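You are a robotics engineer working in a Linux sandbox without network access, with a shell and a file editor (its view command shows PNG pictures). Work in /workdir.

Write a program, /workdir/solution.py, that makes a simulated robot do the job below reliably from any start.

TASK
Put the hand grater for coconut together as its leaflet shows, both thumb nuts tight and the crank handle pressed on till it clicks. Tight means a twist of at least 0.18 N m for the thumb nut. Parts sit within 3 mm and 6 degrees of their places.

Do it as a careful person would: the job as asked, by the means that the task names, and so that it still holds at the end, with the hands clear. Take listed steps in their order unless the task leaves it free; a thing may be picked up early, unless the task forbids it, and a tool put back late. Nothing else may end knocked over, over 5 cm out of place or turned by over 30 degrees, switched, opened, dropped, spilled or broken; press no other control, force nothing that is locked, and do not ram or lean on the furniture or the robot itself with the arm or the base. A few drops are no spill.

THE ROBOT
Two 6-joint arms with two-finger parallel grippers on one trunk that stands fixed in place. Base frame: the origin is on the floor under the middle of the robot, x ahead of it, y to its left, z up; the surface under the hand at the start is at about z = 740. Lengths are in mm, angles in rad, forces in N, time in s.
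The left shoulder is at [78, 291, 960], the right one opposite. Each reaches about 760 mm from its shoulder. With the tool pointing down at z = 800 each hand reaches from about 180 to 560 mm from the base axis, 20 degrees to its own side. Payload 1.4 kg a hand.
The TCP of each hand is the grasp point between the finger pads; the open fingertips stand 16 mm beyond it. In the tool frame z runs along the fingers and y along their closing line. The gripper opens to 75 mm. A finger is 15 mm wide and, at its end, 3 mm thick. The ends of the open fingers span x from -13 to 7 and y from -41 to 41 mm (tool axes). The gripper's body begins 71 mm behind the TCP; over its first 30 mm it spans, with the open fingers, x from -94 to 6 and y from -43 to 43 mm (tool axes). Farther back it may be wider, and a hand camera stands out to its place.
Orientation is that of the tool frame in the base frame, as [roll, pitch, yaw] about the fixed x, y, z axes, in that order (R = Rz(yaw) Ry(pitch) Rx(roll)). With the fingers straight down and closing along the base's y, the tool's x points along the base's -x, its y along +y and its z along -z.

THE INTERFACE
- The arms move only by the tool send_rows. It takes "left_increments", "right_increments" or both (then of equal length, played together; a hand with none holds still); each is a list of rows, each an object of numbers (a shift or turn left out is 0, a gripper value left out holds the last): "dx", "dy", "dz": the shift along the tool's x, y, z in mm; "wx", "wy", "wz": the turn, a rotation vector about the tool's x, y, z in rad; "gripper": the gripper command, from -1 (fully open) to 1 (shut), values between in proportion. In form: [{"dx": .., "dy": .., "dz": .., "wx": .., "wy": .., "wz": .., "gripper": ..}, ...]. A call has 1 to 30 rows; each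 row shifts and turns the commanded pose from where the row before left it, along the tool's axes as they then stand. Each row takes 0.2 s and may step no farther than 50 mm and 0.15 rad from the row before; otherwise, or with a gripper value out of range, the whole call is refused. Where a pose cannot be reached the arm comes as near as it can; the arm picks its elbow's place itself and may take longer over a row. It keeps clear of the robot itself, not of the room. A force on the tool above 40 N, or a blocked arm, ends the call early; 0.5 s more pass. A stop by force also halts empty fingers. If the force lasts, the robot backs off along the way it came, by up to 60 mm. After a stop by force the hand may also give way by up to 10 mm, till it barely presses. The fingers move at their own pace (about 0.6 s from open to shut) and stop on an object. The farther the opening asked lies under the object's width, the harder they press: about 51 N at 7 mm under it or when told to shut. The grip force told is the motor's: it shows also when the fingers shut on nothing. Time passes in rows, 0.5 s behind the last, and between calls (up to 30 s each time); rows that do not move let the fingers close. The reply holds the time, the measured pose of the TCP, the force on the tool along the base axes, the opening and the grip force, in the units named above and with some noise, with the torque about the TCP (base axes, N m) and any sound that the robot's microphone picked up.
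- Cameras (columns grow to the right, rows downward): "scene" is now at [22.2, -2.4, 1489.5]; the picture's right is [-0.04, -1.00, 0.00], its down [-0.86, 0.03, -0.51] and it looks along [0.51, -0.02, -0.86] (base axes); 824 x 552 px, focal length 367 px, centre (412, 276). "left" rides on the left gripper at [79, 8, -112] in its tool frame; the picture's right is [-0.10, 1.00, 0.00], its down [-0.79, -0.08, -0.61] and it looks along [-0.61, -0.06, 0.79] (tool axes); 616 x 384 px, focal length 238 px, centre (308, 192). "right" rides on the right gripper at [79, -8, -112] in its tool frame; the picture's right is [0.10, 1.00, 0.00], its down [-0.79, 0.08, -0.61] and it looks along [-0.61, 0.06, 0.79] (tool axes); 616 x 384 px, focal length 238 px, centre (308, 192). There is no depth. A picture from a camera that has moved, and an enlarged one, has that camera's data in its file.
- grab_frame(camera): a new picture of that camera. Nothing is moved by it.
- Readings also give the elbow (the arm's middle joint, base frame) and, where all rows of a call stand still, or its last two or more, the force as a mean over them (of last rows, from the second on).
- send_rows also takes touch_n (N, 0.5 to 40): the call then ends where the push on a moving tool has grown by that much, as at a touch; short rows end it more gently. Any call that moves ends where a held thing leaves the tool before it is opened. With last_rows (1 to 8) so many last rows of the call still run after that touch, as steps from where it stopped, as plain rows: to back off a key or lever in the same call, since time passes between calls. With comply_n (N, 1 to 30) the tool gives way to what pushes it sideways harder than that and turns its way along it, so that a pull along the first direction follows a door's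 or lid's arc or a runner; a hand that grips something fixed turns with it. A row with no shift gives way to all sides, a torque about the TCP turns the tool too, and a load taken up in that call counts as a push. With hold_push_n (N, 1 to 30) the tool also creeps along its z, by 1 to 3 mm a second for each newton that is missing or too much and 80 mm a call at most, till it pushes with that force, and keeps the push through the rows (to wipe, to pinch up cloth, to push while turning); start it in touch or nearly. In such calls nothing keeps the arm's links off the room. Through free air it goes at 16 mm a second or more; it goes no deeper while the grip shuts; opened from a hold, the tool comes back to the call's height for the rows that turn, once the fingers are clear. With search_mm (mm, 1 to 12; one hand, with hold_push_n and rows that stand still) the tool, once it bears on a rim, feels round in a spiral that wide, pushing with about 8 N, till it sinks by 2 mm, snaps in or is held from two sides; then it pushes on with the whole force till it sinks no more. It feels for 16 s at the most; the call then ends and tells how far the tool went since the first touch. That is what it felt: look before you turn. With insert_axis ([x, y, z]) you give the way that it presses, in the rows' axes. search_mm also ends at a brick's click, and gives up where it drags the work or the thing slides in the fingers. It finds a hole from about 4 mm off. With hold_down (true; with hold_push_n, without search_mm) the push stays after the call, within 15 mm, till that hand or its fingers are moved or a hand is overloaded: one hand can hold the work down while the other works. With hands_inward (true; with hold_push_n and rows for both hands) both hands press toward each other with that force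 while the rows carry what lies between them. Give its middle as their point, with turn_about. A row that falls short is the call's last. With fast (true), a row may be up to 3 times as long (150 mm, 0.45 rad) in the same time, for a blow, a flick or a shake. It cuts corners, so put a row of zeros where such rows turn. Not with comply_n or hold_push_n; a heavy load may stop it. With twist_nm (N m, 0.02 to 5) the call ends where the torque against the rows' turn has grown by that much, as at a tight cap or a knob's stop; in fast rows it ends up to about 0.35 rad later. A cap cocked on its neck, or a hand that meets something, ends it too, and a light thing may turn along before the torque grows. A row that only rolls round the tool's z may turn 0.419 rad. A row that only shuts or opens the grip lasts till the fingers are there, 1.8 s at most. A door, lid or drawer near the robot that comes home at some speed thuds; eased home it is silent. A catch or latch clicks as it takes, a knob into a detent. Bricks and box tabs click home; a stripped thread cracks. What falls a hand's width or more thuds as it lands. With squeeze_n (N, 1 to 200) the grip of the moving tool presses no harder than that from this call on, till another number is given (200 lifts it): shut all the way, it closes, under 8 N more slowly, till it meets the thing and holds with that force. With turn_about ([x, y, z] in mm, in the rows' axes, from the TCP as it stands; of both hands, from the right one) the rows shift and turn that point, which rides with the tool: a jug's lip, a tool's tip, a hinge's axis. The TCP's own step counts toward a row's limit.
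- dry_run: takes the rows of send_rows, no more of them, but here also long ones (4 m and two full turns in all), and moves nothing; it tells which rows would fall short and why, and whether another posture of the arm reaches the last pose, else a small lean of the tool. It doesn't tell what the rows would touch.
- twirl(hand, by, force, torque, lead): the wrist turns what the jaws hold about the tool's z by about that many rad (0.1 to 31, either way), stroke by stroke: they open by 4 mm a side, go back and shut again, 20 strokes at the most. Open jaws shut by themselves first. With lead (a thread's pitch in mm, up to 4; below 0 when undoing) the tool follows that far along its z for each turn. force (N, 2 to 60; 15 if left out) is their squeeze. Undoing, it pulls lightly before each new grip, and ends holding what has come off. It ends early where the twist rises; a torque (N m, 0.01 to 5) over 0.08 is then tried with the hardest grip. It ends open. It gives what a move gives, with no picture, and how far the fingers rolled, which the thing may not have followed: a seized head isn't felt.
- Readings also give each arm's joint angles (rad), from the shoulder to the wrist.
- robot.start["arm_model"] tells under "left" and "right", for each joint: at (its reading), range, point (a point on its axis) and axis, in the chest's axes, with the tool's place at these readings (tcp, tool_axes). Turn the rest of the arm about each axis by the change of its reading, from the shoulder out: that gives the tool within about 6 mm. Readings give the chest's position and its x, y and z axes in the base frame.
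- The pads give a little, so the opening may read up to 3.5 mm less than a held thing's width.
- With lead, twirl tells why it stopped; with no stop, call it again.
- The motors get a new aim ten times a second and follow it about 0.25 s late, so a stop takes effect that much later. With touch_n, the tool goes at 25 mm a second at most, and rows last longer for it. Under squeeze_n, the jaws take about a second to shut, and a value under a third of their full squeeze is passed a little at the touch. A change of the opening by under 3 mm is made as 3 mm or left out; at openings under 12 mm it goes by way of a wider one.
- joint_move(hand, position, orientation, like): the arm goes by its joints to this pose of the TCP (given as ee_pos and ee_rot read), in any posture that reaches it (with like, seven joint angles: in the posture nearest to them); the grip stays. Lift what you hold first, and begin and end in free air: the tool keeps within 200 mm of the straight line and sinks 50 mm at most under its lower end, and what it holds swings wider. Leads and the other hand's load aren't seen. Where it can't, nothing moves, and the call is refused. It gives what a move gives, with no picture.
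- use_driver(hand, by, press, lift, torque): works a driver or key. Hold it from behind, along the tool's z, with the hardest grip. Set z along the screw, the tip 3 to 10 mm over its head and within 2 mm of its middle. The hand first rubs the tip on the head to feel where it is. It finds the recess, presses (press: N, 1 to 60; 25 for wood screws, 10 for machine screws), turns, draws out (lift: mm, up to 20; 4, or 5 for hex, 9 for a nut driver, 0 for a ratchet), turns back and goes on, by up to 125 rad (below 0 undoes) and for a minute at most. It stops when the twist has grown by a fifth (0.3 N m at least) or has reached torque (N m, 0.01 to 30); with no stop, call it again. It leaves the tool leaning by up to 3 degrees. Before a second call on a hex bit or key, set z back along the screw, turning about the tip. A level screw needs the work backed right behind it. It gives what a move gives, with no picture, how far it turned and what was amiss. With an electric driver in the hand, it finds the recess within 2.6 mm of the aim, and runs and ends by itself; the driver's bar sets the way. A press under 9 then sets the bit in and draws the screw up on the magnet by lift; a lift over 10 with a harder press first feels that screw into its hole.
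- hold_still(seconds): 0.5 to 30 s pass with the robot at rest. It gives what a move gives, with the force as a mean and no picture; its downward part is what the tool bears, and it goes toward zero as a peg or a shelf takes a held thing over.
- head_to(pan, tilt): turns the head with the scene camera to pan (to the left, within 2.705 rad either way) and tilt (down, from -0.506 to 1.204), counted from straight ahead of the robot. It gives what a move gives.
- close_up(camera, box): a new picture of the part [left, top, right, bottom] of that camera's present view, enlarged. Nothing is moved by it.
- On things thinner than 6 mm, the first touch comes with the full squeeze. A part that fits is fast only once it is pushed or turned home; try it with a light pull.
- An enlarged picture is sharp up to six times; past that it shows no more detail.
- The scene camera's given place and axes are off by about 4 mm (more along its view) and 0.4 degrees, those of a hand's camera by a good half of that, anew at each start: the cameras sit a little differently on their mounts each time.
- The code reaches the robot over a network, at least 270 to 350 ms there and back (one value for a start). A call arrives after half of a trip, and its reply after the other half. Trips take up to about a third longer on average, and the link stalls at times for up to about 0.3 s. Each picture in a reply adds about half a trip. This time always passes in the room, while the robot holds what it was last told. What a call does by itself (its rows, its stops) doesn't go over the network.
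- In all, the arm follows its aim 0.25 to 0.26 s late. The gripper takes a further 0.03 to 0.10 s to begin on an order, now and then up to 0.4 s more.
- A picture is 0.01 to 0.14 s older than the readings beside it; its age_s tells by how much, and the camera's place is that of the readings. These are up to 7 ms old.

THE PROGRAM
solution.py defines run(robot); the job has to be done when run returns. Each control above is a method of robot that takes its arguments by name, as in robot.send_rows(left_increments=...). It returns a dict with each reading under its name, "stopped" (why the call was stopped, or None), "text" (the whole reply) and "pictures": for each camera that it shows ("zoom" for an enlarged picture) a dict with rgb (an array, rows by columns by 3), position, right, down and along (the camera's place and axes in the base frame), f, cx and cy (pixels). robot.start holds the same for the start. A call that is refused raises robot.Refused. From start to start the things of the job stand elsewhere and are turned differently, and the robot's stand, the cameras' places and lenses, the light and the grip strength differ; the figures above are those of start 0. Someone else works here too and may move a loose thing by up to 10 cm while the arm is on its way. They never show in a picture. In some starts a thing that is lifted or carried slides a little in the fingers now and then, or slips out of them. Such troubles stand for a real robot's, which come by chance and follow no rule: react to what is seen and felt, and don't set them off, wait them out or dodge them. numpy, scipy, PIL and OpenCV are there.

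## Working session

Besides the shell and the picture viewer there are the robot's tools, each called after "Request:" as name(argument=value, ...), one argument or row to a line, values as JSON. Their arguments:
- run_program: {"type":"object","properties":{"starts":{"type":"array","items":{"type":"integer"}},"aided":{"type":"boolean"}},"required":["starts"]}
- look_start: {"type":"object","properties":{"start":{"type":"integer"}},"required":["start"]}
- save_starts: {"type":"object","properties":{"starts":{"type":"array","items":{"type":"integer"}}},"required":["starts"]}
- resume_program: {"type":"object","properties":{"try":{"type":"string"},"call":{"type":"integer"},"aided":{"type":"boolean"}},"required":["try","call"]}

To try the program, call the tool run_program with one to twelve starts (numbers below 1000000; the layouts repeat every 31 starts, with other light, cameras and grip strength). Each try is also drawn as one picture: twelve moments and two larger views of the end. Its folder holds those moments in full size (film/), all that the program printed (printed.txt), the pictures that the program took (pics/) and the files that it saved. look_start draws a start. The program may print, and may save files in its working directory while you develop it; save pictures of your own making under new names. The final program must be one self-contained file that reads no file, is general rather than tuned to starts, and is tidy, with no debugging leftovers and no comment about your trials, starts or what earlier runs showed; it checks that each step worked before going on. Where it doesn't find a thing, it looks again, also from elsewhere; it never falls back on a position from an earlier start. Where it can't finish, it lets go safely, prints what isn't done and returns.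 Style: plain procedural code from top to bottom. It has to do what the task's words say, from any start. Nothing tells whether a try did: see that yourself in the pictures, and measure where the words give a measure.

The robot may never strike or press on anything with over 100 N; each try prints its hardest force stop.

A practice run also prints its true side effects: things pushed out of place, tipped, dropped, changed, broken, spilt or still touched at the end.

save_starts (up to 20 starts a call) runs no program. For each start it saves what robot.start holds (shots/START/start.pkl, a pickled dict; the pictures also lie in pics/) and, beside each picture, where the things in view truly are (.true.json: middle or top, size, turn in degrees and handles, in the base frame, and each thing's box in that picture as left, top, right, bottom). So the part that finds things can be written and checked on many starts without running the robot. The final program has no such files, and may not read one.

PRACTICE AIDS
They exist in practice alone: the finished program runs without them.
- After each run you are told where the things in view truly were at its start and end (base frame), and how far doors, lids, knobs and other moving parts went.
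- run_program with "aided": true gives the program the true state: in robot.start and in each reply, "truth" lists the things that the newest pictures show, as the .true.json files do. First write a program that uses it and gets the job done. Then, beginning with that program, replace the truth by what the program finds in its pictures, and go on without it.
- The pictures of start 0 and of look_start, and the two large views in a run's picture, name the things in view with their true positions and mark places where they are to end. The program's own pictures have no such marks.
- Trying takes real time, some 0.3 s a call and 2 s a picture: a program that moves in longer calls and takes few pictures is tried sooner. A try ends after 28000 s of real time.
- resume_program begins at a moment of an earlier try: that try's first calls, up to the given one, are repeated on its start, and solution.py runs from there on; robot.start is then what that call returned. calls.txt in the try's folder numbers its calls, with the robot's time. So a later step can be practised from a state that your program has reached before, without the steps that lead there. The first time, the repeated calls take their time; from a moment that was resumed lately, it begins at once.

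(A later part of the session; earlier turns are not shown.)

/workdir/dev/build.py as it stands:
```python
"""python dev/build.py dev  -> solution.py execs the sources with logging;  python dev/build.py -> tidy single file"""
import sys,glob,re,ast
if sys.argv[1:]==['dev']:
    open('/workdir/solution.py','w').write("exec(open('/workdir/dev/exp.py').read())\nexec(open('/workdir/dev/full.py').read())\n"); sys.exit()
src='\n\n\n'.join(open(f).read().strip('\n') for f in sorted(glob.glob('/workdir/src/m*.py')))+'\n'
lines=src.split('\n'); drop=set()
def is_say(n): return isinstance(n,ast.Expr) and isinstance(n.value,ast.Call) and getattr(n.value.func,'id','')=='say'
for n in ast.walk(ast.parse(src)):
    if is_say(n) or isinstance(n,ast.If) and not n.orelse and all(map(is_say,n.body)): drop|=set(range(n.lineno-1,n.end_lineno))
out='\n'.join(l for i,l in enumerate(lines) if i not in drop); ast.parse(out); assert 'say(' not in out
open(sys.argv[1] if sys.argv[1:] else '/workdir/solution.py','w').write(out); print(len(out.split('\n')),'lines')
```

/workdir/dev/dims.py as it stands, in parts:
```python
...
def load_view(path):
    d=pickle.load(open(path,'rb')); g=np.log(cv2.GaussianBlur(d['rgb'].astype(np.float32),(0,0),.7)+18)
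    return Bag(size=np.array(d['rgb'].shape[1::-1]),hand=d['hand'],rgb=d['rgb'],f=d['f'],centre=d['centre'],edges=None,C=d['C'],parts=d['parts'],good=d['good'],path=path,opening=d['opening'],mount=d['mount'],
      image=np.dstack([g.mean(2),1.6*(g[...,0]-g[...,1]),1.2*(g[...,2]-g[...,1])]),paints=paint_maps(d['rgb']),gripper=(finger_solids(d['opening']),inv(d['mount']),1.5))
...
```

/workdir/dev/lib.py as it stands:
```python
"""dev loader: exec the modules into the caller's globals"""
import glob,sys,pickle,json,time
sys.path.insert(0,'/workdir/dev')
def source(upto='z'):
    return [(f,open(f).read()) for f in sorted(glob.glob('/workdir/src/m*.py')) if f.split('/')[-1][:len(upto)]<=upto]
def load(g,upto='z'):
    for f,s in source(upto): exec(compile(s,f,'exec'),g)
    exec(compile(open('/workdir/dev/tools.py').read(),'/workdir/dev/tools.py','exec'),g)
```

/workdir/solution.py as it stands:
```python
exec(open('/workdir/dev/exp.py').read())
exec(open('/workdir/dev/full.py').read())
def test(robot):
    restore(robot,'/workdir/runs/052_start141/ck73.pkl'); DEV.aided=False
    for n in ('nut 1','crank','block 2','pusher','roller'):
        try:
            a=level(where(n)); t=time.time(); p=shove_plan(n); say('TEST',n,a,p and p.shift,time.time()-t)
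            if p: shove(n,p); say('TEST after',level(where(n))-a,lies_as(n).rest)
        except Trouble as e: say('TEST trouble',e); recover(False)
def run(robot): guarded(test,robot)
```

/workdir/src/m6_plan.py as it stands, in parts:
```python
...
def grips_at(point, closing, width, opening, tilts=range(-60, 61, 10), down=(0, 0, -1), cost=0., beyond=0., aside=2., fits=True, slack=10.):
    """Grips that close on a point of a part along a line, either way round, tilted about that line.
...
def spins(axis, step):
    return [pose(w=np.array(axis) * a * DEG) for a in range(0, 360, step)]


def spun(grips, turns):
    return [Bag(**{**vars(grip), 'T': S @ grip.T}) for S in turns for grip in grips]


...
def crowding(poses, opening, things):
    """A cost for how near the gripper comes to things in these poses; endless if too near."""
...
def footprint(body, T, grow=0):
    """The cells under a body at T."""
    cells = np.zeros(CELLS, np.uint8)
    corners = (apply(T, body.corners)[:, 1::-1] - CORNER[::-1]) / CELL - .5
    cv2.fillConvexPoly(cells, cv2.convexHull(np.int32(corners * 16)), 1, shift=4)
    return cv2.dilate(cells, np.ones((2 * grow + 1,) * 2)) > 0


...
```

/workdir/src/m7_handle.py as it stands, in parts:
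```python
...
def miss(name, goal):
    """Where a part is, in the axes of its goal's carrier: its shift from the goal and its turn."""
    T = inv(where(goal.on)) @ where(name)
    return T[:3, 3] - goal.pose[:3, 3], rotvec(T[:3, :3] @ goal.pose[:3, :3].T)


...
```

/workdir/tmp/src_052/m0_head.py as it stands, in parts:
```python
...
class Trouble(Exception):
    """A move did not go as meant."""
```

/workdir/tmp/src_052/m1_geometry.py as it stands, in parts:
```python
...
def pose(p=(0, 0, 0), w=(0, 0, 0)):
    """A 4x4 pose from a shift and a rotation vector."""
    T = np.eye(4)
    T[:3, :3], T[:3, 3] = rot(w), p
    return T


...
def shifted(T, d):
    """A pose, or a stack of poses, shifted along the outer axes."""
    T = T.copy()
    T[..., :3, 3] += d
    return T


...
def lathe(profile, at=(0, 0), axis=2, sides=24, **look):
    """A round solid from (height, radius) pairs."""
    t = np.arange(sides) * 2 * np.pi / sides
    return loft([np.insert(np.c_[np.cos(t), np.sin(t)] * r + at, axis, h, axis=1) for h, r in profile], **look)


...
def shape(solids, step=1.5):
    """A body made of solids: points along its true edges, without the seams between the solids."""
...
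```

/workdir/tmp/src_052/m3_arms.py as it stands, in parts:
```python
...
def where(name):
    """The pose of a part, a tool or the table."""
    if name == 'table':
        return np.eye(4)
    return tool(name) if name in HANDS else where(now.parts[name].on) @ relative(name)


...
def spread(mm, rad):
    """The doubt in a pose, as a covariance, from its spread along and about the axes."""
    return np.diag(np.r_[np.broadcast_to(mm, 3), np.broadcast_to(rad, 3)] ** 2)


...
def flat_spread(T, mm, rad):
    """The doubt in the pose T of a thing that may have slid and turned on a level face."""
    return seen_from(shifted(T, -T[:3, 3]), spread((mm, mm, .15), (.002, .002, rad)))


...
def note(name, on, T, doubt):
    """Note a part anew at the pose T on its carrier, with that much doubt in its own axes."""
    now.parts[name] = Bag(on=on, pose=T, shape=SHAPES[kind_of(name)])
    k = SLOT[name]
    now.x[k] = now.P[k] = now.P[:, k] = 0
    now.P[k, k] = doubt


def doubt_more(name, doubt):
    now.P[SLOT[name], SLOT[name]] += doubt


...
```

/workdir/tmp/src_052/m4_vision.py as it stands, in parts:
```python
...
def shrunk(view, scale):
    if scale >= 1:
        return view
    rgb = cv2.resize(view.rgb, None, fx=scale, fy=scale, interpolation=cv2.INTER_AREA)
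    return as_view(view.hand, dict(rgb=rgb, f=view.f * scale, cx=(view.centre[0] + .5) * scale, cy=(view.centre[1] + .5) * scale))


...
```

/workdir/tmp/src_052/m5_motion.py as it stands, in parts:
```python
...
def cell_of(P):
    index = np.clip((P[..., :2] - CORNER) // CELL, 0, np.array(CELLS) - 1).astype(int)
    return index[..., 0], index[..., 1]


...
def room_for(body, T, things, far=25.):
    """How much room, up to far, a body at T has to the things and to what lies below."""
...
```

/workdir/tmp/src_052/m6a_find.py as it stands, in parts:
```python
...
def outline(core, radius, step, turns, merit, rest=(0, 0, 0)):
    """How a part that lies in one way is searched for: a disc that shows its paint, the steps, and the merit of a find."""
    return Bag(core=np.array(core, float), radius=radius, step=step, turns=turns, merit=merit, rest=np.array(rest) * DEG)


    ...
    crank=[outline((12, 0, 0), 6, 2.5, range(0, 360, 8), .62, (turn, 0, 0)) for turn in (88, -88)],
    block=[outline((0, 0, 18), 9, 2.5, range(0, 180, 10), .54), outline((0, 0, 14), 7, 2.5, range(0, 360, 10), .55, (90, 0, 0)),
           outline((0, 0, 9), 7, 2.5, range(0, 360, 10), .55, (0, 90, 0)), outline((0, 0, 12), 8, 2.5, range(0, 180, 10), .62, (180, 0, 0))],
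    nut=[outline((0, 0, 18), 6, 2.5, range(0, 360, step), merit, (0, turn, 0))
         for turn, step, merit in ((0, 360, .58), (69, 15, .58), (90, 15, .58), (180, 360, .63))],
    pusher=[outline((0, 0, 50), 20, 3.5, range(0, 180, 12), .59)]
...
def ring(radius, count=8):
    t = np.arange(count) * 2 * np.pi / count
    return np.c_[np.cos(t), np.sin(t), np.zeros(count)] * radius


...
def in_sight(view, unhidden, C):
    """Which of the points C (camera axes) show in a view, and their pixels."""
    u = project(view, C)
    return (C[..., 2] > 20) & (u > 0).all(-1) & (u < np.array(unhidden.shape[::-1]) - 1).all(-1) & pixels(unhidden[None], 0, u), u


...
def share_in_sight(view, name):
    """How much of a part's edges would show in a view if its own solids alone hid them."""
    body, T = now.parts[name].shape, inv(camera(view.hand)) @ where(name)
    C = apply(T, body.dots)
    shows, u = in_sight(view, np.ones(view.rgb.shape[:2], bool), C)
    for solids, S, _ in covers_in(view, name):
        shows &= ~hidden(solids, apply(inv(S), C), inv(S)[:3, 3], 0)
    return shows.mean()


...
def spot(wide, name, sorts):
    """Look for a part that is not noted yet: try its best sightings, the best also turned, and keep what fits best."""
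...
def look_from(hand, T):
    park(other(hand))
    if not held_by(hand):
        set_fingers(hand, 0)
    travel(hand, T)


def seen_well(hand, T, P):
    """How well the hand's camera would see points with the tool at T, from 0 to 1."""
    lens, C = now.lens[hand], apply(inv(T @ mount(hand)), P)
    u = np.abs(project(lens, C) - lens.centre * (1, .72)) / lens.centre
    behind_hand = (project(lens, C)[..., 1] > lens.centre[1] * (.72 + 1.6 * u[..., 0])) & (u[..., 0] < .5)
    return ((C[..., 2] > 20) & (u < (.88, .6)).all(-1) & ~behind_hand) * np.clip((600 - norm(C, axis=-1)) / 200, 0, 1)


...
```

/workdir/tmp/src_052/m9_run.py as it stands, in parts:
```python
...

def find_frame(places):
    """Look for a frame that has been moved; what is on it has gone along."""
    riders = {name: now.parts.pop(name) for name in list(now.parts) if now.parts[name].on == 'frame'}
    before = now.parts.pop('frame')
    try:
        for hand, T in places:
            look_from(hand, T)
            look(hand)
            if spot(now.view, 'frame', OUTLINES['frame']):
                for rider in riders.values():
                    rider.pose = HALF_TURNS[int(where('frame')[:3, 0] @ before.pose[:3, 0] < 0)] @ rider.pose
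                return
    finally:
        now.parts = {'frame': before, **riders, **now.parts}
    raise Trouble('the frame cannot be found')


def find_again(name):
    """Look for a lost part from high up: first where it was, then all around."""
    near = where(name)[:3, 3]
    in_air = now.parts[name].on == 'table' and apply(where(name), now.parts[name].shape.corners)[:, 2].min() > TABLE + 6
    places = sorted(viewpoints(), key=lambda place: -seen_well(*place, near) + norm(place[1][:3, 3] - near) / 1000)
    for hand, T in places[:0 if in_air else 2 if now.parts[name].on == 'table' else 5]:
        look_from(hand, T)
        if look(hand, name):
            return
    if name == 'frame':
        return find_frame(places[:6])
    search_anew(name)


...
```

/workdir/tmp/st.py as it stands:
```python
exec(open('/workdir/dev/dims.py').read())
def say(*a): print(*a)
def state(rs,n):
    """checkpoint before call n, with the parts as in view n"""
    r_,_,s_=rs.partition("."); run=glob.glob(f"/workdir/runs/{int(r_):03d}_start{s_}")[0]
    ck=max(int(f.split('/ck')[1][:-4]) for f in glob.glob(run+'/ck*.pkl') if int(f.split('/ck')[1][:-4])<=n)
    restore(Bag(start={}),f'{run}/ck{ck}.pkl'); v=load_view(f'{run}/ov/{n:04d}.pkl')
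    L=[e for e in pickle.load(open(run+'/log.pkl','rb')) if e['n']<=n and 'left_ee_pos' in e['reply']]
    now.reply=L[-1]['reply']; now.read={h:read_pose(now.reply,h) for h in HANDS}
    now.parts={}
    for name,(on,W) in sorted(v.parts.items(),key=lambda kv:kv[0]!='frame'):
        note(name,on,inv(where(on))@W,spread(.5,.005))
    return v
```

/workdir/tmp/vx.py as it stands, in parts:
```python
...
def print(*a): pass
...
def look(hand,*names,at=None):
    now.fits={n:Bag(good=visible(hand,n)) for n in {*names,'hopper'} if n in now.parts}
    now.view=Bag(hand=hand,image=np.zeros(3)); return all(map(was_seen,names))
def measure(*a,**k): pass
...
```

```bash
cd /workdir; python - <<'E'
import sys; sys.path.insert(0,'dev'); from ed import *
s=open('src/m9_run.py').read()
a=s.index('def find_frame(places):'); b=s.index('def find_again(name):')
new='''def frame_about(view):
    """Fit the frame, with what is on it, at places around its last one, coarsely at first. Tells whether it is there."""
    before = best = Bag(merit=.58, state=(now.x, now.P), part=now.parts['frame'])
    home, coarse = where('frame'), shrunk(view, .5)
    for d in (np.zeros(3), *ring(65, 6)):
        now.x, now.P = before.state[0].copy(), before.state[1].copy()
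        note('frame', 'table', shifted(home, d), flat_spread(home, 20, .12))
        fit = measure(coarse, 'frame')
        if fit and fit.good:
            doubt_more('frame', flat_spread(home, 2, .03))
            fit = measure(view, 'frame')
        if fit and fit.good and fit.quality * fit.painted > best.merit:
            best = Bag(merit=fit.quality * fit.painted, state=(now.x, now.P), part=now.parts['frame'])
    (now.x, now.P), now.parts['frame'] = best.state, best.part
    return best is not before


def frame_anywhere(view):
    """Search a whole view for the frame; what is on it has gone along. Tells whether it is there."""
    riders = {name: now.parts.pop(name) for name in list(now.parts) if now.parts[name].on == 'frame'}
    before = now.parts.pop('frame')
    found = spot(view, 'frame', OUTLINES['frame'])
    if found and where('frame')[:3, 0] @ before.pose[:3, 0] < 0:
        for rider in riders.values():
            rider.pose = HALF_TURNS[1] @ rider.pose
    now.parts = {'frame': before, **riders, **now.parts}
    return found


def find_frame(places):
    for hand, T in places:
        look_from(hand, T)
        look(hand)
        if frame_about(now.view) or frame_anywhere(now.view):
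            return
    raise Trouble('the frame cannot be found')


'''
open('src/m9_run.py','w').write(s[:a]+new+s[b:])
E
grep -n "HALF_TURNS =" src/*.py
cat > tmp/t4.py <<'E'
exec(open('/workdir/tmp/st.py').read())
rng=np.random.default_rng(1)
rs='52.139'; state(rs,350); true=where('frame')
for n in (329,336,341):
    out=[]
    for k in range(4):
        v=state(rs,n); now.lenience=0
        if 'frame' not in now.parts:
            v350=load_view('/workdir/runs/052_start139/ov/0350.pkl')
            for name in ('frame','pan','block 1','block 2'): on,W=v350.parts[name]; note(name,on,inv(where(on))@W,spread(.5,.005))
        T=shifted(pose(w=UP*rng.normal(0,.12))@shifted(true,-true[:3,3]),true[:3,3]+rot(UP*rng.uniform(0,7))@(25*(k+1),0,0))
        note('frame','table',T,spread(.5,.005)); b=frame_about(v)
        out.append(b and (round(gap(where('frame'),true)[0]),round(gap(where('frame'),true)[1]/DEG)))
    print(n,out,flush=True)
E
timeout 500 python tmp/t4.py; cat tmp/vx_a.txt | cut -c1-200
```

```text
src/m6_plan.py:25:HALF_TURNS = spins(UP, 180)
329 [(5, 0), (3, 0), (9, 0), (5, 0)]
336 [(11, 1), (10, 0), (8, 0), (5, 0)]
341 [(3, 0), (10, 0), (11, 0), (7, 0)]
ok 0 3 pa (ro) (pu) tow fr bl bl fr ro ho nu nu !cr0 <the right arm stopped: slip> cr pu 22s
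ok 1 3 pa fr (bl) ?bl <the left camera does not find the block 1> bl (bl) bl (ro) tow fr ro ho !nu0 <the right arm stopped: slip> !nu0 <the right arm stopped: slip> nu nu (cr) cr pu 33s
ok 2 3 pa (bl) (ro) (nu) !nu0 <the right arm stopped: slip> (nu) tow fr bl bl fr ro ho nu (nu) nu cr pu 35s
ok 3 3 pa fr bl (bl) bl (ro) ?ro <the right camera does not find the roller> (cr) (ro) tow fr ro !ho0 <the right arm stopped: slip> (ho) ho nu ?nu <the right camera does not find the nut 2> nu (pu) ?c
ok 4 3 pa (ro) tow fr bl bl fr ro ho ?nu <the right camera does not find the nut 1> nu nu ?cr <the right camera does not find the crank> cr ?pu <the right camera does not find the pusher> pu 18s
```

```bash
cd /workdir; pkill -f tmp/vx.py; python dev/build.py; python -m pyflakes solution.py 2>&1 | head; awk 'length>130' solution.py | wc -l; awk '{print length}' solution.py | sort -n | tail -3; cat > tmp/lint.py <<'E'
import ast,sys,builtins,collections
src=open('/workdir/solution.py').read(); tree=ast.parse(src)
used=collections.Counter(n.id for n in ast.walk(tree) if isinstance(n,ast.Name) and isinstance(n.ctx,ast.Load))
top=set()
for n in tree.body:
    if isinstance(n,(ast.FunctionDef,ast.ClassDef)):
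        if n.name in top: print('dup',n.name)
        top.add(n.name)
    elif isinstance(n,ast.Assign):
        for t in n.targets:
            for m in ast.walk(t):
                if isinstance(m,ast.Name): top.add(m.id)
    elif isinstance(n,(ast.Import,ast.ImportFrom)):
        for a in n.names: top.add(a.asname or a.name)
print('unused top',[t for t in top if not used[t]])
for f in tree.body:
    if isinstance(f,ast.FunctionDef):
        st={n.id for n in ast.walk(f) if isinstance(n,ast.Name) and isinstance(n.ctx,ast.Store)}
        ar={a.arg for n in ast.walk(f) if isinstance(n,ast.arguments) for a in n.args+n.kwonlyargs+[x for x in (n.vararg,n.kwarg) if x]}
        inner={n.name for n in ast.walk(f) if isinstance(n,ast.FunctionDef)}|{n.name for n in ast.walk(f) if isinstance(n,ast.ExceptHandler)}
        ld={n.id for n in ast.walk(f) if isinstance(n,ast.Name) and isinstance(n.ctx,ast.Load)}
        u=(st|ar)-ld-{'_'}
        if u: print(f.name,'unused',u)
        m=ld-st-ar-top-inner-set(dir(builtins))
        if m: print(f.name,'UNDEFINED',m)
attrs_store={n.attr for n in ast.walk(tree) if isinstance(n,ast.Attribute) and isinstance(n.ctx,ast.Store)}|{k.arg for n in ast.walk(tree) if isinstance(n,ast.Call) and getattr(n.func,'id','')=='Bag' for k in n.keywords}
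attrs_load={n.attr for n in ast.walk(tree) if isinstance(n,ast.Attribute) and isinstance(n.ctx,ast.Load)}
print('attrs never read',attrs_store-attrs_load)
E
python tmp/lint.py; cat src/m0_head.py; grep -n "#" solution.py | grep -v "# ---" | cut -c1-170
```

```text
2510 lines
python3.13: No module named pyflakes
12
141
142
144
unused top []
share_in_sight unused {'u'}
seat unused {'turned'}
attrs never read {None}
"""Puts the hand grater for coconut together in the order of its leaflet.

The hand cameras find the parts and measure them against models of their edges. Each measure also
corrects a model of how the soft arms' true poses differ from their readings. Lengths are in mm.
"""
from functools import lru_cache
from itertools import product
from types import SimpleNamespace as Bag

import cv2
import numpy as np
from numpy.linalg import inv, norm
from scipy.spatial.transform import Rotation

TABLE = 740.
HANDS = ('left', 'right')
PAINTS = ('red', 'brass', 'black', 'steel', 'wood')
UP = np.array([0., 0., 1.])
DEG = np.pi / 180

# What is known while the program runs; run() fills it.
now = Bag()


class Trouble(Exception):
    """A move did not go as meant."""


21:# What is known while the program runs; run() fills it.
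297:#
298:# For each hand: steady errors of its joints, passing errors of its joints, a shift of its base and a shift
299:# of its camera. For each part: a shift from its noted pose, which is told on the table, the frame or a hand.
456:FINEST = dict(nut=1.7, pusher=1.4)  # pixels a mm at which knurled and rounded edges still look plain
541:    # An edge's strength is a ratio of brightness, but its place is where the plain brightness is steepest.
570:    # Neighbouring points share the model's faults, so many of them tell no more than a few.
707:#
708:# The program keeps the joint angles that each arm was last ordered to. The joints are springs, so an order
709:# beyond a touch gives a known push. They also stick, so a fine move ends with a small shake that dies away.
1004:SYMMETRY = dict(block=180, pusher=180, nut=60)  # turns about z after which a part looks the same
1237:# For each kind, first the way in which it is laid out, then the ways in which it may lie after a slip.
1527:EMPTY = 1.  # shut fingers read less than this opening
2169:#
2170:# The thumb nuts are hard to fit with the arm stretched, so a frame that stands far off is slid into easy reach.
```

```bash
cd /workdir; cat dev/exp.py dev/full.py | head -90
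```

```text
import sys,traceback; sys.path.insert(0,'/workdir/dev')
import lib; lib.load(globals()); wrap_dev()
def guarded(f,robot):
    try: f(robot)
    except Exception: say(traceback.format_exc()); print(traceback.format_exc()[-90:])
    finally: pickle.dump(DEV.log,open('log.pkl','wb'))
def show(p): say('PLAN',p.hand,f'cost {p.cost:.2f}','grip',untwist(p.grip.T),'goal',untwist(p.goal.pose))
def resume_all(robot,run,ck,first,last=None):
    restore(robot,f'/workdir/runs/{run}/ck{ck}.pkl'); DEV.aided=False
    names=[n for n,_ in STEPS]
    try:
        for n,step in STEPS[names.index(first):(names.index(last)+1 if last else None)]: persist(step,n); say('DONE',n)
    except Trouble as why: print(why)
    finish()
run0=run; persist0=persist; recover0=recover
def persist(step,name):
    persist0(step,name); checkpoint(name); tell_truth()
def run(robot):
    DEV.aided=False
    guarded(run0,robot)
```

```bash
cd /workdir; awk 'length>130 {print FILENAME":"FNR": "$0}' src/m*.py | grep -v "say(" ; grep -n "turned" src/m8_steps.py
```

```text
src/m2_parts.py:47:                    box(s * 30.5, s * 33, -25.5, 25.5, 2.5, 50, bevel=.3), lathe([(2.4, 4), (2.7, 4)], at=(s * 60, s * 55), sides=12)]
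src/m3_arms.py:93:         now.P[SLOT[hand], SLOT[hand]] = np.diag(np.r_[[2.5 * DEG] * 6, PASSING, [25] * 3, [DEG] * 3, [2] * 3, [.3 * DEG] * 3] ** 2)
src/m6_plan.py:3: def grips_at(point, closing, width, opening, tilts=range(-60, 61, 10), down=(0, 0, -1), cost=0., beyond=0., aside=2., fits=True, slack=10.):
src/m6_plan.py:32:                + grips_at((-10, 0, 24), (0, 1, 0), 40, 56, (-130, -110, -90, -70, -50, -40, 40, 50, 90), cost=1., beyond=8, fits=False)
src/m6_plan.py:50:                + grips_at((50, 0, -55), (0, 0, 1), 20.4, 40, range(-45, 46, 15), (0, s, 0), 1., 10, fits=False) for s in (1, -1)], []),
src/m6_plan.py:263:     tips = np.array([tip.T for tip in spun(grips_at(UP * (TABLE + 7), (0, 1, 0), 0, 0, range(-45, 46, 15), beyond=16), spins(UP, 30)[:6])])
src/m6_plan.py:265:         if not now.table[cell_of(middle + way * 90)] or min(room_for(body, shifted(T, way * far + UP * 5), things) for far in (15, 35, 55)) < 0:
src/m6a_find.py:16:            outline((0, 0, 9), 7, 2.5, range(0, 360, 10), .55, (0, 90, 0)), outline((0, 0, 12), 8, 2.5, range(0, 180, 10), .62, (180, 0, 0))],
src/m6a_find.py:151:             one = Bag(T=shifted(pose(w=UP * best.sort.turns.stop / 2 * DEG) @ shifted(best.part.pose, -core), core), sort=best.sort)
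src/m6a_find.py:282:                 return (np.sum(wanted * seen_well(*place, CELL_MIDDLES)) / (wanted.sum() + 1e-9) + sure / 3) * (1 if place[0] == hand else .8)
src/m8a_tow.py:38:                 cost += crowding([shifted(take[k], shift * s + UP * dz) for s in (.3, .6, 1) for dz in (0, -12)], grip.opening, others)
src/m8a_tow.py:77:     loose = {name: footprint(part.shape, where(name)) for name, part in now.parts.items() if part.on == 'table' and name != 'frame'}
50:    off, turned = miss('pan', goal_on('frame', pan_home(), UP))
51:    return norm(off[:2]) < mm and abs(off[2]) < 1.2 and abs(turned[2]) < 4 * DEG and not pan_ridge()
84:    turned, friction = tool(hand)[:3, :3].T, 2. if pan_ridge() else 1.
92:        ease(hand, axes(*turned, before + step), unit(step) * friction - UP * force, step=5.)
98:    here = axes(*turned, tool(hand)[:3, 3])
161:    off, turned = miss(name, now.last_goal)
162:    say('seated', name, off, turned / DEG)
207:    """The hand, the grip and the arc of angles with which a nut on its stud is turned fastest, or None."""
255:    turned, unseen, resisted, stuck = 0., np.inf, False, 0
256:    while turned < 12 * 360 and stuck < 5:
272:        if resisted: say('stroke', round(turned), round(by), final, resisted, rel(name)[2], now.reply[hand + '_torque'])
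277:        turned, unseen, stuck = turned + by, unseen + by, stuck + 1 if by < 10 else 0
```

```bash
cd /workdir; cat src/m8_steps.py
```

```text
# ---------------------------------------------------------------- the catch pan

def pan_goals():
    """The gripper is too wide for the walls, so the pan is set down short, if need be with its far end raised."""
    goals = [goal_on('frame', S @ pose((0, -72, 22.5), (pitch * DEG, 0, 0)) @ pose((0, 72 - short, 0)) @ turn,
                     S[:3, :3] @ (0, -45, 120), pitch / 25 + short / 100)
             for S in HALF_TURNS for turn in HALF_TURNS for short in (30, 36, 44, 53) for pitch in (0, 8, 15)]
    others = obstacles(['pan', 'frame'])
    return [goal for goal in goals if room_for(SHAPES['pan'], goal.T, others) > 3]


def nudge_plan(place=(0, 0, 18)):
    """A hand and a pose, from the pan's middle, in which shut fingers press on its floor all the way home from that place."""
    things, best = obstacles(['pan']), None
    ends = [where('frame') @ pose(p) for p in ((0, *place[1:]), (0, 0, 18))]
    for y in (0, 15, -15, 30, -30):
        for tip in grips_at((0, y, 0), (1, 0, 0), 0, 0, tilts=range(-45, 46, 5), beyond=16, cost=abs(y) / 60):
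            tip.T = shifted(tip.T, UP * (3 - apply(tip.T, gripper_shape(0).corners)[:, 2].min()))
            for hand in HANDS:
                cost = tip.cost + strain(hand, [S @ T for S in ends for T in (tip.T, backed(tip.T, 50))])
                cost += bad_luck(hand, ends[0] @ tip.T)
                if cost < (best.cost if best else np.inf):
                    cost += sum(crowding([shifted(S @ tip.T, UP * 8), backed(S @ tip.T, 50)], 0, things + [(SHAPES['pan'], S)])
                                for S in ends)
                    if cost < (best.cost if best else np.inf):
                        best = Bag(hand=hand, T=tip.T, cost=cost)
    return best


def pan_home():
    return pose((0, 0, 18)) @ HALF_TURNS[int(relative('pan')[0, 0] < 0)]


def note_pan(shift, mm, ridge):
    """Note the pan anew, shifted on the frame: with one end on the ridge at that side (1 or -1), or flat (0)."""
    T = inv(where('frame')) @ shifted(where('pan'), shift)
    y = ridge * max(ridge * T[1, 3], 3) if ridge else np.clip(T[1, 3], -3, 3)
    tilt = 4.5 / (132 - min(abs(y), 60)) * ridge
    T = pose((T[0, 3], y, 18 + 65 * abs(tilt)), (tilt, 0, 0)) @ pose(w=(0, 0, np.arctan2(T[1, 0], T[0, 0])))
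    note('pan', 'frame', T, spread((min(mm, 2.5), mm if ridge else mm / 2, .2), (.003, .003, .025)))


def pan_ridge():
    """The side at which the pan is seen to lie on a ridge, or 0."""
    lean, height = relative('pan')[1, 2], relative('pan')[2, 3] - 18
    return -np.sign(lean) * (abs(lean) > .55 * DEG and height + 65 * abs(lean) > .9)


def pan_within(mm):
    off, turned = miss('pan', goal_on('frame', pan_home(), UP))
    return norm(off[:2]) < mm and abs(off[2]) < 1.2 and abs(turned[2]) < 4 * DEG and not pan_ridge()


def view_pan():
    """Measure the pan from high over the frame, where its outline on the red shows its place best."""
    def cost(place):
        hand, T = place
        x, y = (inv(where('frame')) @ T @ mount(hand))[:2, 3]
        return (strain(hand, [T]) + crowding([T], 0, obstacles()) + bad_luck(hand, T)
                + abs(x) / 150 + abs(y) / 60 + gap(T, tool(hand))[0] / 400)

    views = spun(grips_at((0, 0, 36), (0, 1, 0), 0, 0, range(-45, 46, 15), beyond=145), spins(UP, 30)[:6])
    place = min(((hand, where('frame') @ view.T) for hand in HANDS for view in views), key=cost)
    if cost(place) < np.inf:
        now.failed.append(place)
        look_from(*place)
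        note_pan(0, 3, pan_ridge())
        must_see(place[0], 'pan', 'frame')
        now.failed.pop()
        by_colour = Bag(**{**vars(now.view), 'image': now.view.image * np.float32((.3, 1, 1)), 'edges': None})
        note_pan(0, 3, pan_ridge())
        measure(by_colour, 'pan', body=PAN_OUTLINE)
        now.pan_is_flat = not pan_ridge()
        say('pan from above', rel('pan'), 'eye', (inv(where('frame')) @ camera(place[0]))[:3, 3])


def slide_pan(hand, tip, force=3.5):
    """Press on the pan's floor, draw the pan off the ridge and up to the other one, then to the middle."""
    def way_home():
        return where('frame')[:3, :3] @ (miss('pan', goal_on('frame', pan_home(), UP))[0] * (-1, -1, 0))

    ease(hand, tip, -UP * force, step=5.)
    look(hand, 'pan', 'frame')
    turned, friction = tool(hand)[:3, :3].T, 2. if pan_ridge() else 1.
    for tries in range(12):
        way, ridge, before = way_home(), pan_ridge(), tool(hand)[:3, 3]
        say('pan', rel('pan'), 'friction', round(friction, 1), 'tip', (inv(where('pan')) @ tool(hand))[:3, 3])
        if norm(way) < 1 + .06 * tries and not ridge:
            break
        last = ridge and norm(way) < 22
        step = way - where('frame')[:3, 1] * ridge * 9 if last else way * min(1, 25 / norm(way), 1 - 8 * abs(ridge) / norm(way))
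        ease(hand, axes(*turned, before + step), unit(step) * friction - UP * force, step=5.)
        moved = (tool(hand)[:3, 3] - before) * (1, 1, 0)
        note_pan(moved, 1 + .3 * norm(moved), 0 if last else ridge)
        look(hand, 'pan', 'frame')
        if not last:
            friction = np.clip(friction + np.clip(.25 * (step - way + way_home()) @ unit(step), -.6, .6), 0, 4)
    here = axes(*turned, tool(hand)[:3, 3])
    slide(hand, here, step=8.)
    slide(hand, shifted(here, UP * 20), step=12.)
    look(hand, 'pan', 'frame')


def nudge_pan():
    """Bring the pan to the middle with shut fingers."""
    plan = nudge_plan(relative('pan')[:3, 3])
    if not plan:
        now.daring = min(now.daring + .25, 1)
        raise Trouble('no hand reaches into the pan')
    say('nudge', plan.hand, plan.cost, untwist(plan.T))

    def tip():
        return where('frame') @ pose(relative('pan')[:3, 3] * (.5, 1, 1)) @ plan.T

    park(other(plan.hand))
    set_fingers(plan.hand, 0)
    now.failed.append((plan.hand, tip()))
    approach(plan.hand, backed(tip(), 50))
    must_see(plan.hand, 'pan', 'frame')
    ease_in_air(plan.hand, shifted(tip(), UP * 8), step=15.)
    must_see(plan.hand, 'pan', 'frame')
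    now.failed.pop()
    say('pan before', rel('pan'))
    slide_pan(plan.hand, tip())
    say('pan after', rel('pan'))
    slide(plan.hand, backed(tip(), 50))


def centre_pan():
    """Nudge the pan till it is seen to lie flat in the middle. One that is far off needs no closer look first."""
    for tries, mm in enumerate((1.8, 1.8, 2., 2.2, 2.5)):
        if tries:
            nudge_pan()
        if abs(relative('pan')[1, 3]) < 10:
            view_pan()
            now.pan_is_home = pan_within(mm + now.daring)
            if now.pan_is_home:
                return
    raise Trouble('the pan is not in the middle')


def lay_pan():
    plan = fetch('pan', pan_goals)
    put_in(plan.hand, plan.goal, 1.2, 1., near=2.5)
    let_go(plan.hand, 'frame')
    now.pan_is_flat = False
    note_pan(0, 2.5, np.sign(relative('pan')[1, 3]))
    must_see(plan.hand, 'pan', 'frame')


# ---------------------------------------------------------------- blocks, roller, hopper and pusher

def seat(name, goals, deg=1., near=1.2):
    """Put a part in from above, let it go and see that it stays there. One that does not counts as loose again."""
    if now.parts[name].on != 'frame':
        plan = fetch(name, goals)
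        put_in(plan.hand, plan.goal, .8, deg, near=near)
        now.last_goal = plan.goal
        let_go(plan.hand, 'frame')
        must_see(plan.hand, name, 'frame')
    off, turned = miss(name, now.last_goal)
    say('seated', name, off, turned / DEG)
    if abs(off[2]) > near + 1 or norm(off) > 6:
        note(name, 'table', where(name), spread(1.5, .03))
        raise Trouble(f'the {name} is not down in its place')
    note(name, 'frame', inv(where('frame')) @ where(now.last_goal.on) @ now.last_goal.pose, spread(.7, .01))


def free_sides(kind):
    """The ends of the frame that still lack a block, or a nut, as half turns."""
    taken = [np.sign(relative(n)[0, 3]) for n, part in now.parts.items() if kind_of(n) == kind and part.on == 'frame']
    return [S for S in HALF_TURNS if np.sign(S[0, 0]) not in taken]


def block_goals():
    return [goal_on('frame', S @ pose((60, 0, 82)) @ turn, UP * 68) for S in free_sides('block') for turn in HALF_TURNS]


def roller_goals():
    """The long end goes to a side at which the crank can be pressed on."""
    goals = []
    for S in HALF_TURNS:
        cost = min(crank_cost(S), 20)
        goals += [goal_on('frame', S @ pose((0, 0, 100)) @ turn, UP * 62, cost) for turn in spins((1, 0, 0), 15)]
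    return [goal for goal in goals if goal.cost < min(g.cost for g in goals) + 1.1]


def hopper_goals():
    return [goal_on('frame', S @ pose((0, 0, 128)), UP * 40) for S in HALF_TURNS]


def pusher_goals():
    return [goal_on('hopper', S @ pose((0, 0, 5.5)), UP * 64) for S in HALF_TURNS]


# ---------------------------------------------------------------- the thumb nuts

NUT_LOOSE, NUT_TIGHT, PITCH = 137., 130.4, 1.


def nut_goals():
    return [goal_on('frame', S @ pose((60, 55, NUT_LOOSE)) @ turn, UP * 30, play=3.8)
            for S in free_sides('nut') for turn in spins(UP, 15)]


def stroke_plan(name):
    """The hand, the grip and the arc of angles with which a nut on its stud is turned fastest, or None."""
    best, angles, things = None, np.arange(0, 720, 5), obstacles([name])
    turns = where('frame') @ pose((*relative(name)[:2, 3], NUT_TIGHT)) @ np.array(spins(UP, 5))
    for tilt in range(-70, 31, 10):
        grip = grips_at((0, 0, 22.5), (0, 1, 0), 26.8, 42, tilts=[tilt], beyond=7)[0]
        T, clear = turns @ grip.T, {}
        for hand in HANDS:
            good = strain(hand, [T, shifted(T, UP * 8), backed(T, 25)]) < .95
            if best and good.sum() * 5 <= best.worth:
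                continue
            for k in np.flatnonzero(good):
                if k not in clear:
                    clear[k] = hand_room(T[k], grip.opening, things) > 3
                good[k] = clear[k]
            run = 0
            for angle, fine in zip(angles, np.tile(good, 2)):
                run = run + 5 if fine else 0
                first = T[angle // 5 % 72]
                worth = min(run - 5, 150) * (1 - abs(tilt) / 250) / (1 + bad_luck(hand, first))
                if worth > (best.worth if best else 15) and blindness(hand, first, grip.opening, name, turns[0], things) < 1.2:
                    best = Bag(hand=hand, grip=grip, first=angle, last=angle - min(run - 5, 150), worth=worth)
    return best


def tighten(name):
    """Turn a nut down its stud stroke by stroke, till it is seen to be seated and withstands a firm twist."""
    place = relative(name)[:3, 3]
    place = np.array([60 * np.sign(place[0]), 55 * np.sign(place[0]), np.clip(place[2], NUT_TIGHT, NUT_LOOSE)])
    note(name, 'frame', pose(place), spread((.5, .5, 1.5), .005))
    plan = stroke_plan(name)
    if not plan:
        make_way(name, lambda: stroke_plan(name))
        raise Trouble(f'no hand can turn the {name}')
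    say('STROKES', plan.hand, plan.first, plan.last, untwist(plan.grip.T))
    hand = plan.hand

    def at(angle):
        return where('frame') @ pose(relative(name)[:3, 3], UP * angle * DEG) @ plan.grip.T

    def arc(start, end, step, push=None):
        count = int(abs(end - start) / step) + 2
        return [now.order[hand]] + [order_for(hand, at(angle), push) for angle in np.linspace(start, end, count)[1:29]]

    park(other(hand))
    set_fingers(hand, plan.grip.opening)
    now.failed.append((hand, at(plan.first)))
    approach(hand, backed(at(plan.first), 25))
    must_see(hand, name, 'frame')
    turned, unseen, resisted, stuck = 0., np.inf, False, 0
    while turned < 12 * 360 and stuck < 5:
        if unseen > 280 or resisted:
            ease_in_air(hand, at(plan.first), step=12.)
            doubt_more('frame', flat_spread(where('frame'), 1.5, .015))
            must_see(hand, name, 'frame')
            unseen = 0
        final = resisted and relative(name)[2, 3] < NUT_TIGHT + 3
        if final:
            resisted = play(hand, arc(plan.first, max(plan.last, plan.first - 55), 2.), 0, 'torque', twist_nm=.4, squeeze_n=35)
        else:
            stroke = arc(plan.first, plan.last, 8., -UP * 1.5 * (relative(name)[2, 3] > NUT_LOOSE - 1.5))
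            resisted = play(hand, stroke, 0, 'torque', twist_nm=.25, squeeze_n=20)
        if abs(opening_of(hand) - plan.grip.width) > 4:
            raise Trouble(f'the fingers did not close well on the {name}')
        R = where('frame')[:3, :3].T @ tool(hand)[:3, :3] @ plan.grip.T[:3, :3].T
        by = (plan.first - np.arctan2(R[1, 0], R[0, 0]) / DEG + 30) % 360 - 30
        if resisted: say('stroke', round(turned), round(by), final, resisted, rel(name)[2], now.reply[hand + '_torque'])
        if final and resisted:
            now.failed.pop()
            set_grip(hand, plan.grip.opening)
            return slide(hand, backed(tool(hand), 25), step=10.)
        turned, unseen, stuck = turned + by, unseen + by, stuck + 1 if by < 10 else 0
        now.parts[name].pose[2, 3] -= min(PITCH * by / 360, relative(name)[2, 3] - NUT_TIGHT)
        doubt_more(name, spread((0, 0, by / 150), 0))
        play(hand, arc(plan.first - by, plan.first, 8.), plan.grip.opening)
    raise Trouble(f'the {name} does not get tight')


def fit_nut(name):
    if now.parts[name].on != 'frame':
        plan = fetch(name, nut_goals)
        put_in(plan.hand, plan.goal, .8, 1.5, pushes=(1, 2, 3), near=2.5)
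        let_go(plan.hand, 'frame')
    tighten(name)


# ---------------------------------------------------------------- the crank

CRANK_LOOSE, CRANK_HOME = 88., 86.5


def crank_side():
    return HALF_TURNS[int(relative('roller')[0, 0] < 0)]


def crank_zone(S):
    return footprint(Bag(corners=box(70, 175, -75, 75, 0, 1).corners), where('frame') @ S)


def pusher_in_way(S):
    return (crank_zone(S) & footprint(SHAPES['pusher'], where('pusher'))).any()


def crank_goals(S=None):
    """The crank slides freely up to here; S is the half turn that leads to the roller's long end."""
    S = crank_side() if S is None else S
    goals = [goal_on('frame', S @ pose((CRANK_LOOSE, 0, 100)) @ turn, S[:3, :3] @ (40, 0, 0), (1 - turn[2, 2]) / 3, push=25.)
             for turn in spins((1, 0, 0), 15)]
    return [goal for goal in goals if min(room_for(SHAPES['crank'], shifted(goal.T, goal.above * k), []) for k in (0, 1)) > 4]


def crank_cost(S):
    """What it will cost to press the crank on at that end of the frame."""
    goals, grips = crank_goals(S), [grip for grip in GRIPS['crank'] if over_table(resting('crank', lies_as('crank')), grip)]
    things = [(SHAPES[kind], where('frame') @ pose(p)) for kind, p in (
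        ('frame', (0, 0, 0)), ('hopper', (0, 0, 128)), ('nut', (60, 55, NUT_TIGHT)), ('nut', (-60, -55, NUT_TIGHT)))]
    costs = put_costs(grips, goals, HANDS).min(0)
    for k, g in zip(*np.unravel_index(np.argsort(costs, axis=None)[:40], costs.shape)):
        cost = costs[k, g] + crowding(put_poses(goals[k], grips[g]), grips[g].loose, things)
        if cost < np.inf:
            return cost + (0 if choose('crank', goals) else 1) + pusher_in_way(S)
    return np.inf


def press_home(hand, goal):
    """Press the held crank on in short pushes, each firmer than the last, till it clicks."""
    now.heard = ''
    for force in (22, 23.5, 25, 27, 29):
        rest, firm, peak = [order_for(hand, aim(hand, goal), toward(goal) * f) for f in (2, 16, force)]
        rise = paced([now.order[hand], firm], 20.) + [firm] + paced([firm, peak], 20.) + [peak] * 2
        play(hand, rise + paced([peak, rest], 30.), ends_by='blocked')
        say('pressed', force, now.heard)
        if 'snap' in now.heard or 'click' in now.heard:
            return
        doubt_more('frame', flat_spread(where('frame'), 3, .01))
        doubt_more('crank', grip_spread(relative('crank'), 1, .02))
        must_see(hand, 'crank', 'frame')
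    raise Trouble('the crank does not click')


def fit_crank(_):
    if pusher_in_way(crank_side()):
        move_aside('pusher', crank_zone(crank_side()))
    plan = fetch('crank', crank_goals)
    put_in(plan.hand, plan.goal, 1., 1., pushes=(3, 6), near=2.5)
    press_home(plan.hand, plan.goal)
    doubt_more('frame', flat_spread(where('frame'), 2, .01))
    look(plan.hand, 'crank', 'frame')
    now.heard = ''
    let_go(plan.hand, 'frame')
    note('crank', 'frame', crank_side() @ pose((CRANK_HOME, 0, 100)), spread(1.5, (.2, .02, .02)))
    if not look(plan.hand, 'crank') and 'thud' in now.heard:
        must_see(plan.hand, 'crank')
```

```bash
cd /workdir; python - <<'E'
import sys; sys.path.insert(0,'dev'); from ed import *
def rep(f,a,b):
    import glob
    p=glob.glob(f'src/{f}_*.py')[0]; s=open(p).read(); assert s.count(a)==1,(f,a,s.count(a)); open(p,'w').write(s.replace(a,b))
rep('m2',"bevel=.3), lathe([(2.4, 4), (2.7, 4)], at=(s * 60, s * 55), sides=12)]","bevel=.3),\n                   lathe([(2.4, 4), (2.7, 4)], at=(s * 60, s * 55), sides=12)]")
rep('m3',"        now.P[SLOT[hand], SLOT[hand]] = np.diag(np.r_[[2.5 * DEG] * 6, PASSING, [25] * 3, [DEG] * 3, [2] * 3, [.3 * DEG] * 3] ** 2)",
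 "        errors = np.r_[[2.5 * DEG] * 6, PASSING, [25] * 3, [DEG] * 3, [2] * 3, [.3 * DEG] * 3]\n        now.P[SLOT[hand], SLOT[hand]] = np.diag(errors ** 2)")
rep('m6',"down=(0, 0, -1), cost=0., beyond=0., aside=2., fits=True, slack=10.):","down=(0, 0, -1), cost=0.,\n             beyond=0., aside=2., fits=True, slack=10.):")
rep('m6',"(-130, -110, -90, -70, -50, -40, 40, 50, 90), cost=1., beyond=8, fits=False)","(-130, -110, -90, -70, -50, -40, 40, 50, 90),\n                          cost=1., beyond=8, fits=False)")
rep('m6',"(0, s, 0), 1., 10, fits=False) for s in (1, -1)], []),","(0, s, 0), 1., 10, fits=False)\n               for s in (1, -1)], []),")
rep('m6',"    tips = np.array([tip.T for tip in spun(grips_at(UP * (TABLE + 7), (0, 1, 0), 0, 0, range(-45, 46, 15), beyond=16), spins(UP, 30)[:6])])",
 "    tips = grips_at(UP * (TABLE + 7), (0, 1, 0), 0, 0, range(-45, 46, 15), beyond=16)\n    tips = np.array([tip.T for tip in spun(tips, spins(UP, 30)[:6])])")
rep('m6',"        if not now.table[cell_of(middle + way * 90)] or min(room_for(body, shifted(T, way * far + UP * 5), things) for far in (15, 35, 55)) < 0:",
 "        if (not now.table[cell_of(middle + way * 90)]\n                or min(room_for(body, shifted(T, way * far + UP * 5), things) for far in (15, 35, 55)) < 0):")
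rep('m6a',"""    block=[outline((0, 0, 18), 9, 2.5, range(0, 180, 10), .54), outline((0, 0, 14), 7, 2.5, range(0, 360, 10), .55, (90, 0, 0)),
           outline((0, 0, 9), 7, 2.5, range(0, 360, 10), .55, (0, 90, 0)), outline((0, 0, 12), 8, 2.5, range(0, 180, 10), .62, (180, 0, 0))],""",
"""    block=[outline((0, 0, 18), 9, 2.5, range(0, 180, 10), .54),
           outline((0, 0, 14), 7, 2.5, range(0, 360, 10), .55, (90, 0, 0)),
           outline((0, 0, 9), 7, 2.5, range(0, 360, 10), .55, (0, 90, 0)),
           outline((0, 0, 12), 8, 2.5, range(0, 180, 10), .62, (180, 0, 0))],""")
rep('m6a',"            one = Bag(T=shifted(pose(w=UP * best.sort.turns.stop / 2 * DEG) @ shifted(best.part.pose, -core), core), sort=best.sort)",
"            turned = pose(w=UP * best.sort.turns.stop / 2 * DEG) @ shifted(best.part.pose, -core)\n            one = Bag(T=shifted(turned, core), sort=best.sort)")
rep('m6a',"                return (np.sum(wanted * seen_well(*place, CELL_MIDDLES)) / (wanted.sum() + 1e-9) + sure / 3) * (1 if place[0] == hand else .8)",
"                share = np.sum(wanted * seen_well(*place, CELL_MIDDLES)) / (wanted.sum() + 1e-9)\n                return (share + sure / 3) * (1 if place[0] == hand else .8)")
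rep('m6a',"    shows, u = in_sight(view, np.ones(view.rgb.shape[:2], bool), C)","    shows = in_sight(view, np.ones(view.rgb.shape[:2], bool), C)[0]")
rep('m8a',"                cost += crowding([shifted(take[k], shift * s + UP * dz) for s in (.3, .6, 1) for dz in (0, -12)], grip.opening, others)",
"                way = [shifted(take[k], shift * s + UP * dz) for s in (.3, .6, 1) for dz in (0, -12)]\n                cost += crowding(way, grip.opening, others)")
rep('m8a',"    loose = {name: footprint(part.shape, where(name)) for name, part in now.parts.items() if part.on == 'table' and name != 'frame'}",
"    loose = {name: footprint(part.shape, where(name)) for name, part in now.parts.items()\n             if part.on == 'table' and name != 'frame'}")
rep('m8',"    off, turned = miss(name, now.last_goal)\n    say('seated', name, off, turned / DEG)","    off = miss(name, now.last_goal)[0]\n    say('seated', name, off, miss(name, now.last_goal)[1] / DEG)")
E
sed -n 20,60p src/m8a_tow.py | grep -n "way" ; python dev/build.py; python tmp/lint.py; awk 'length>130' solution.py | wc -l; python -c "
import time; t=time.time(); exec(open('/workdir/solution.py').read()); print('load',time.time()-t)"
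```

```text
1:    """The best hand and grip to slide the frame by that much, or None. The named parts will be out of the way.
19:                way = [shifted(take[k], shift * s + UP * dz) for s in (.3, .6, 1) for dz in (0, -12)]
20:                cost += crowding(way, grip.opening, others)
2523 lines
unused top []
attrs never read {None}
0
load 0.3437004089355469
```

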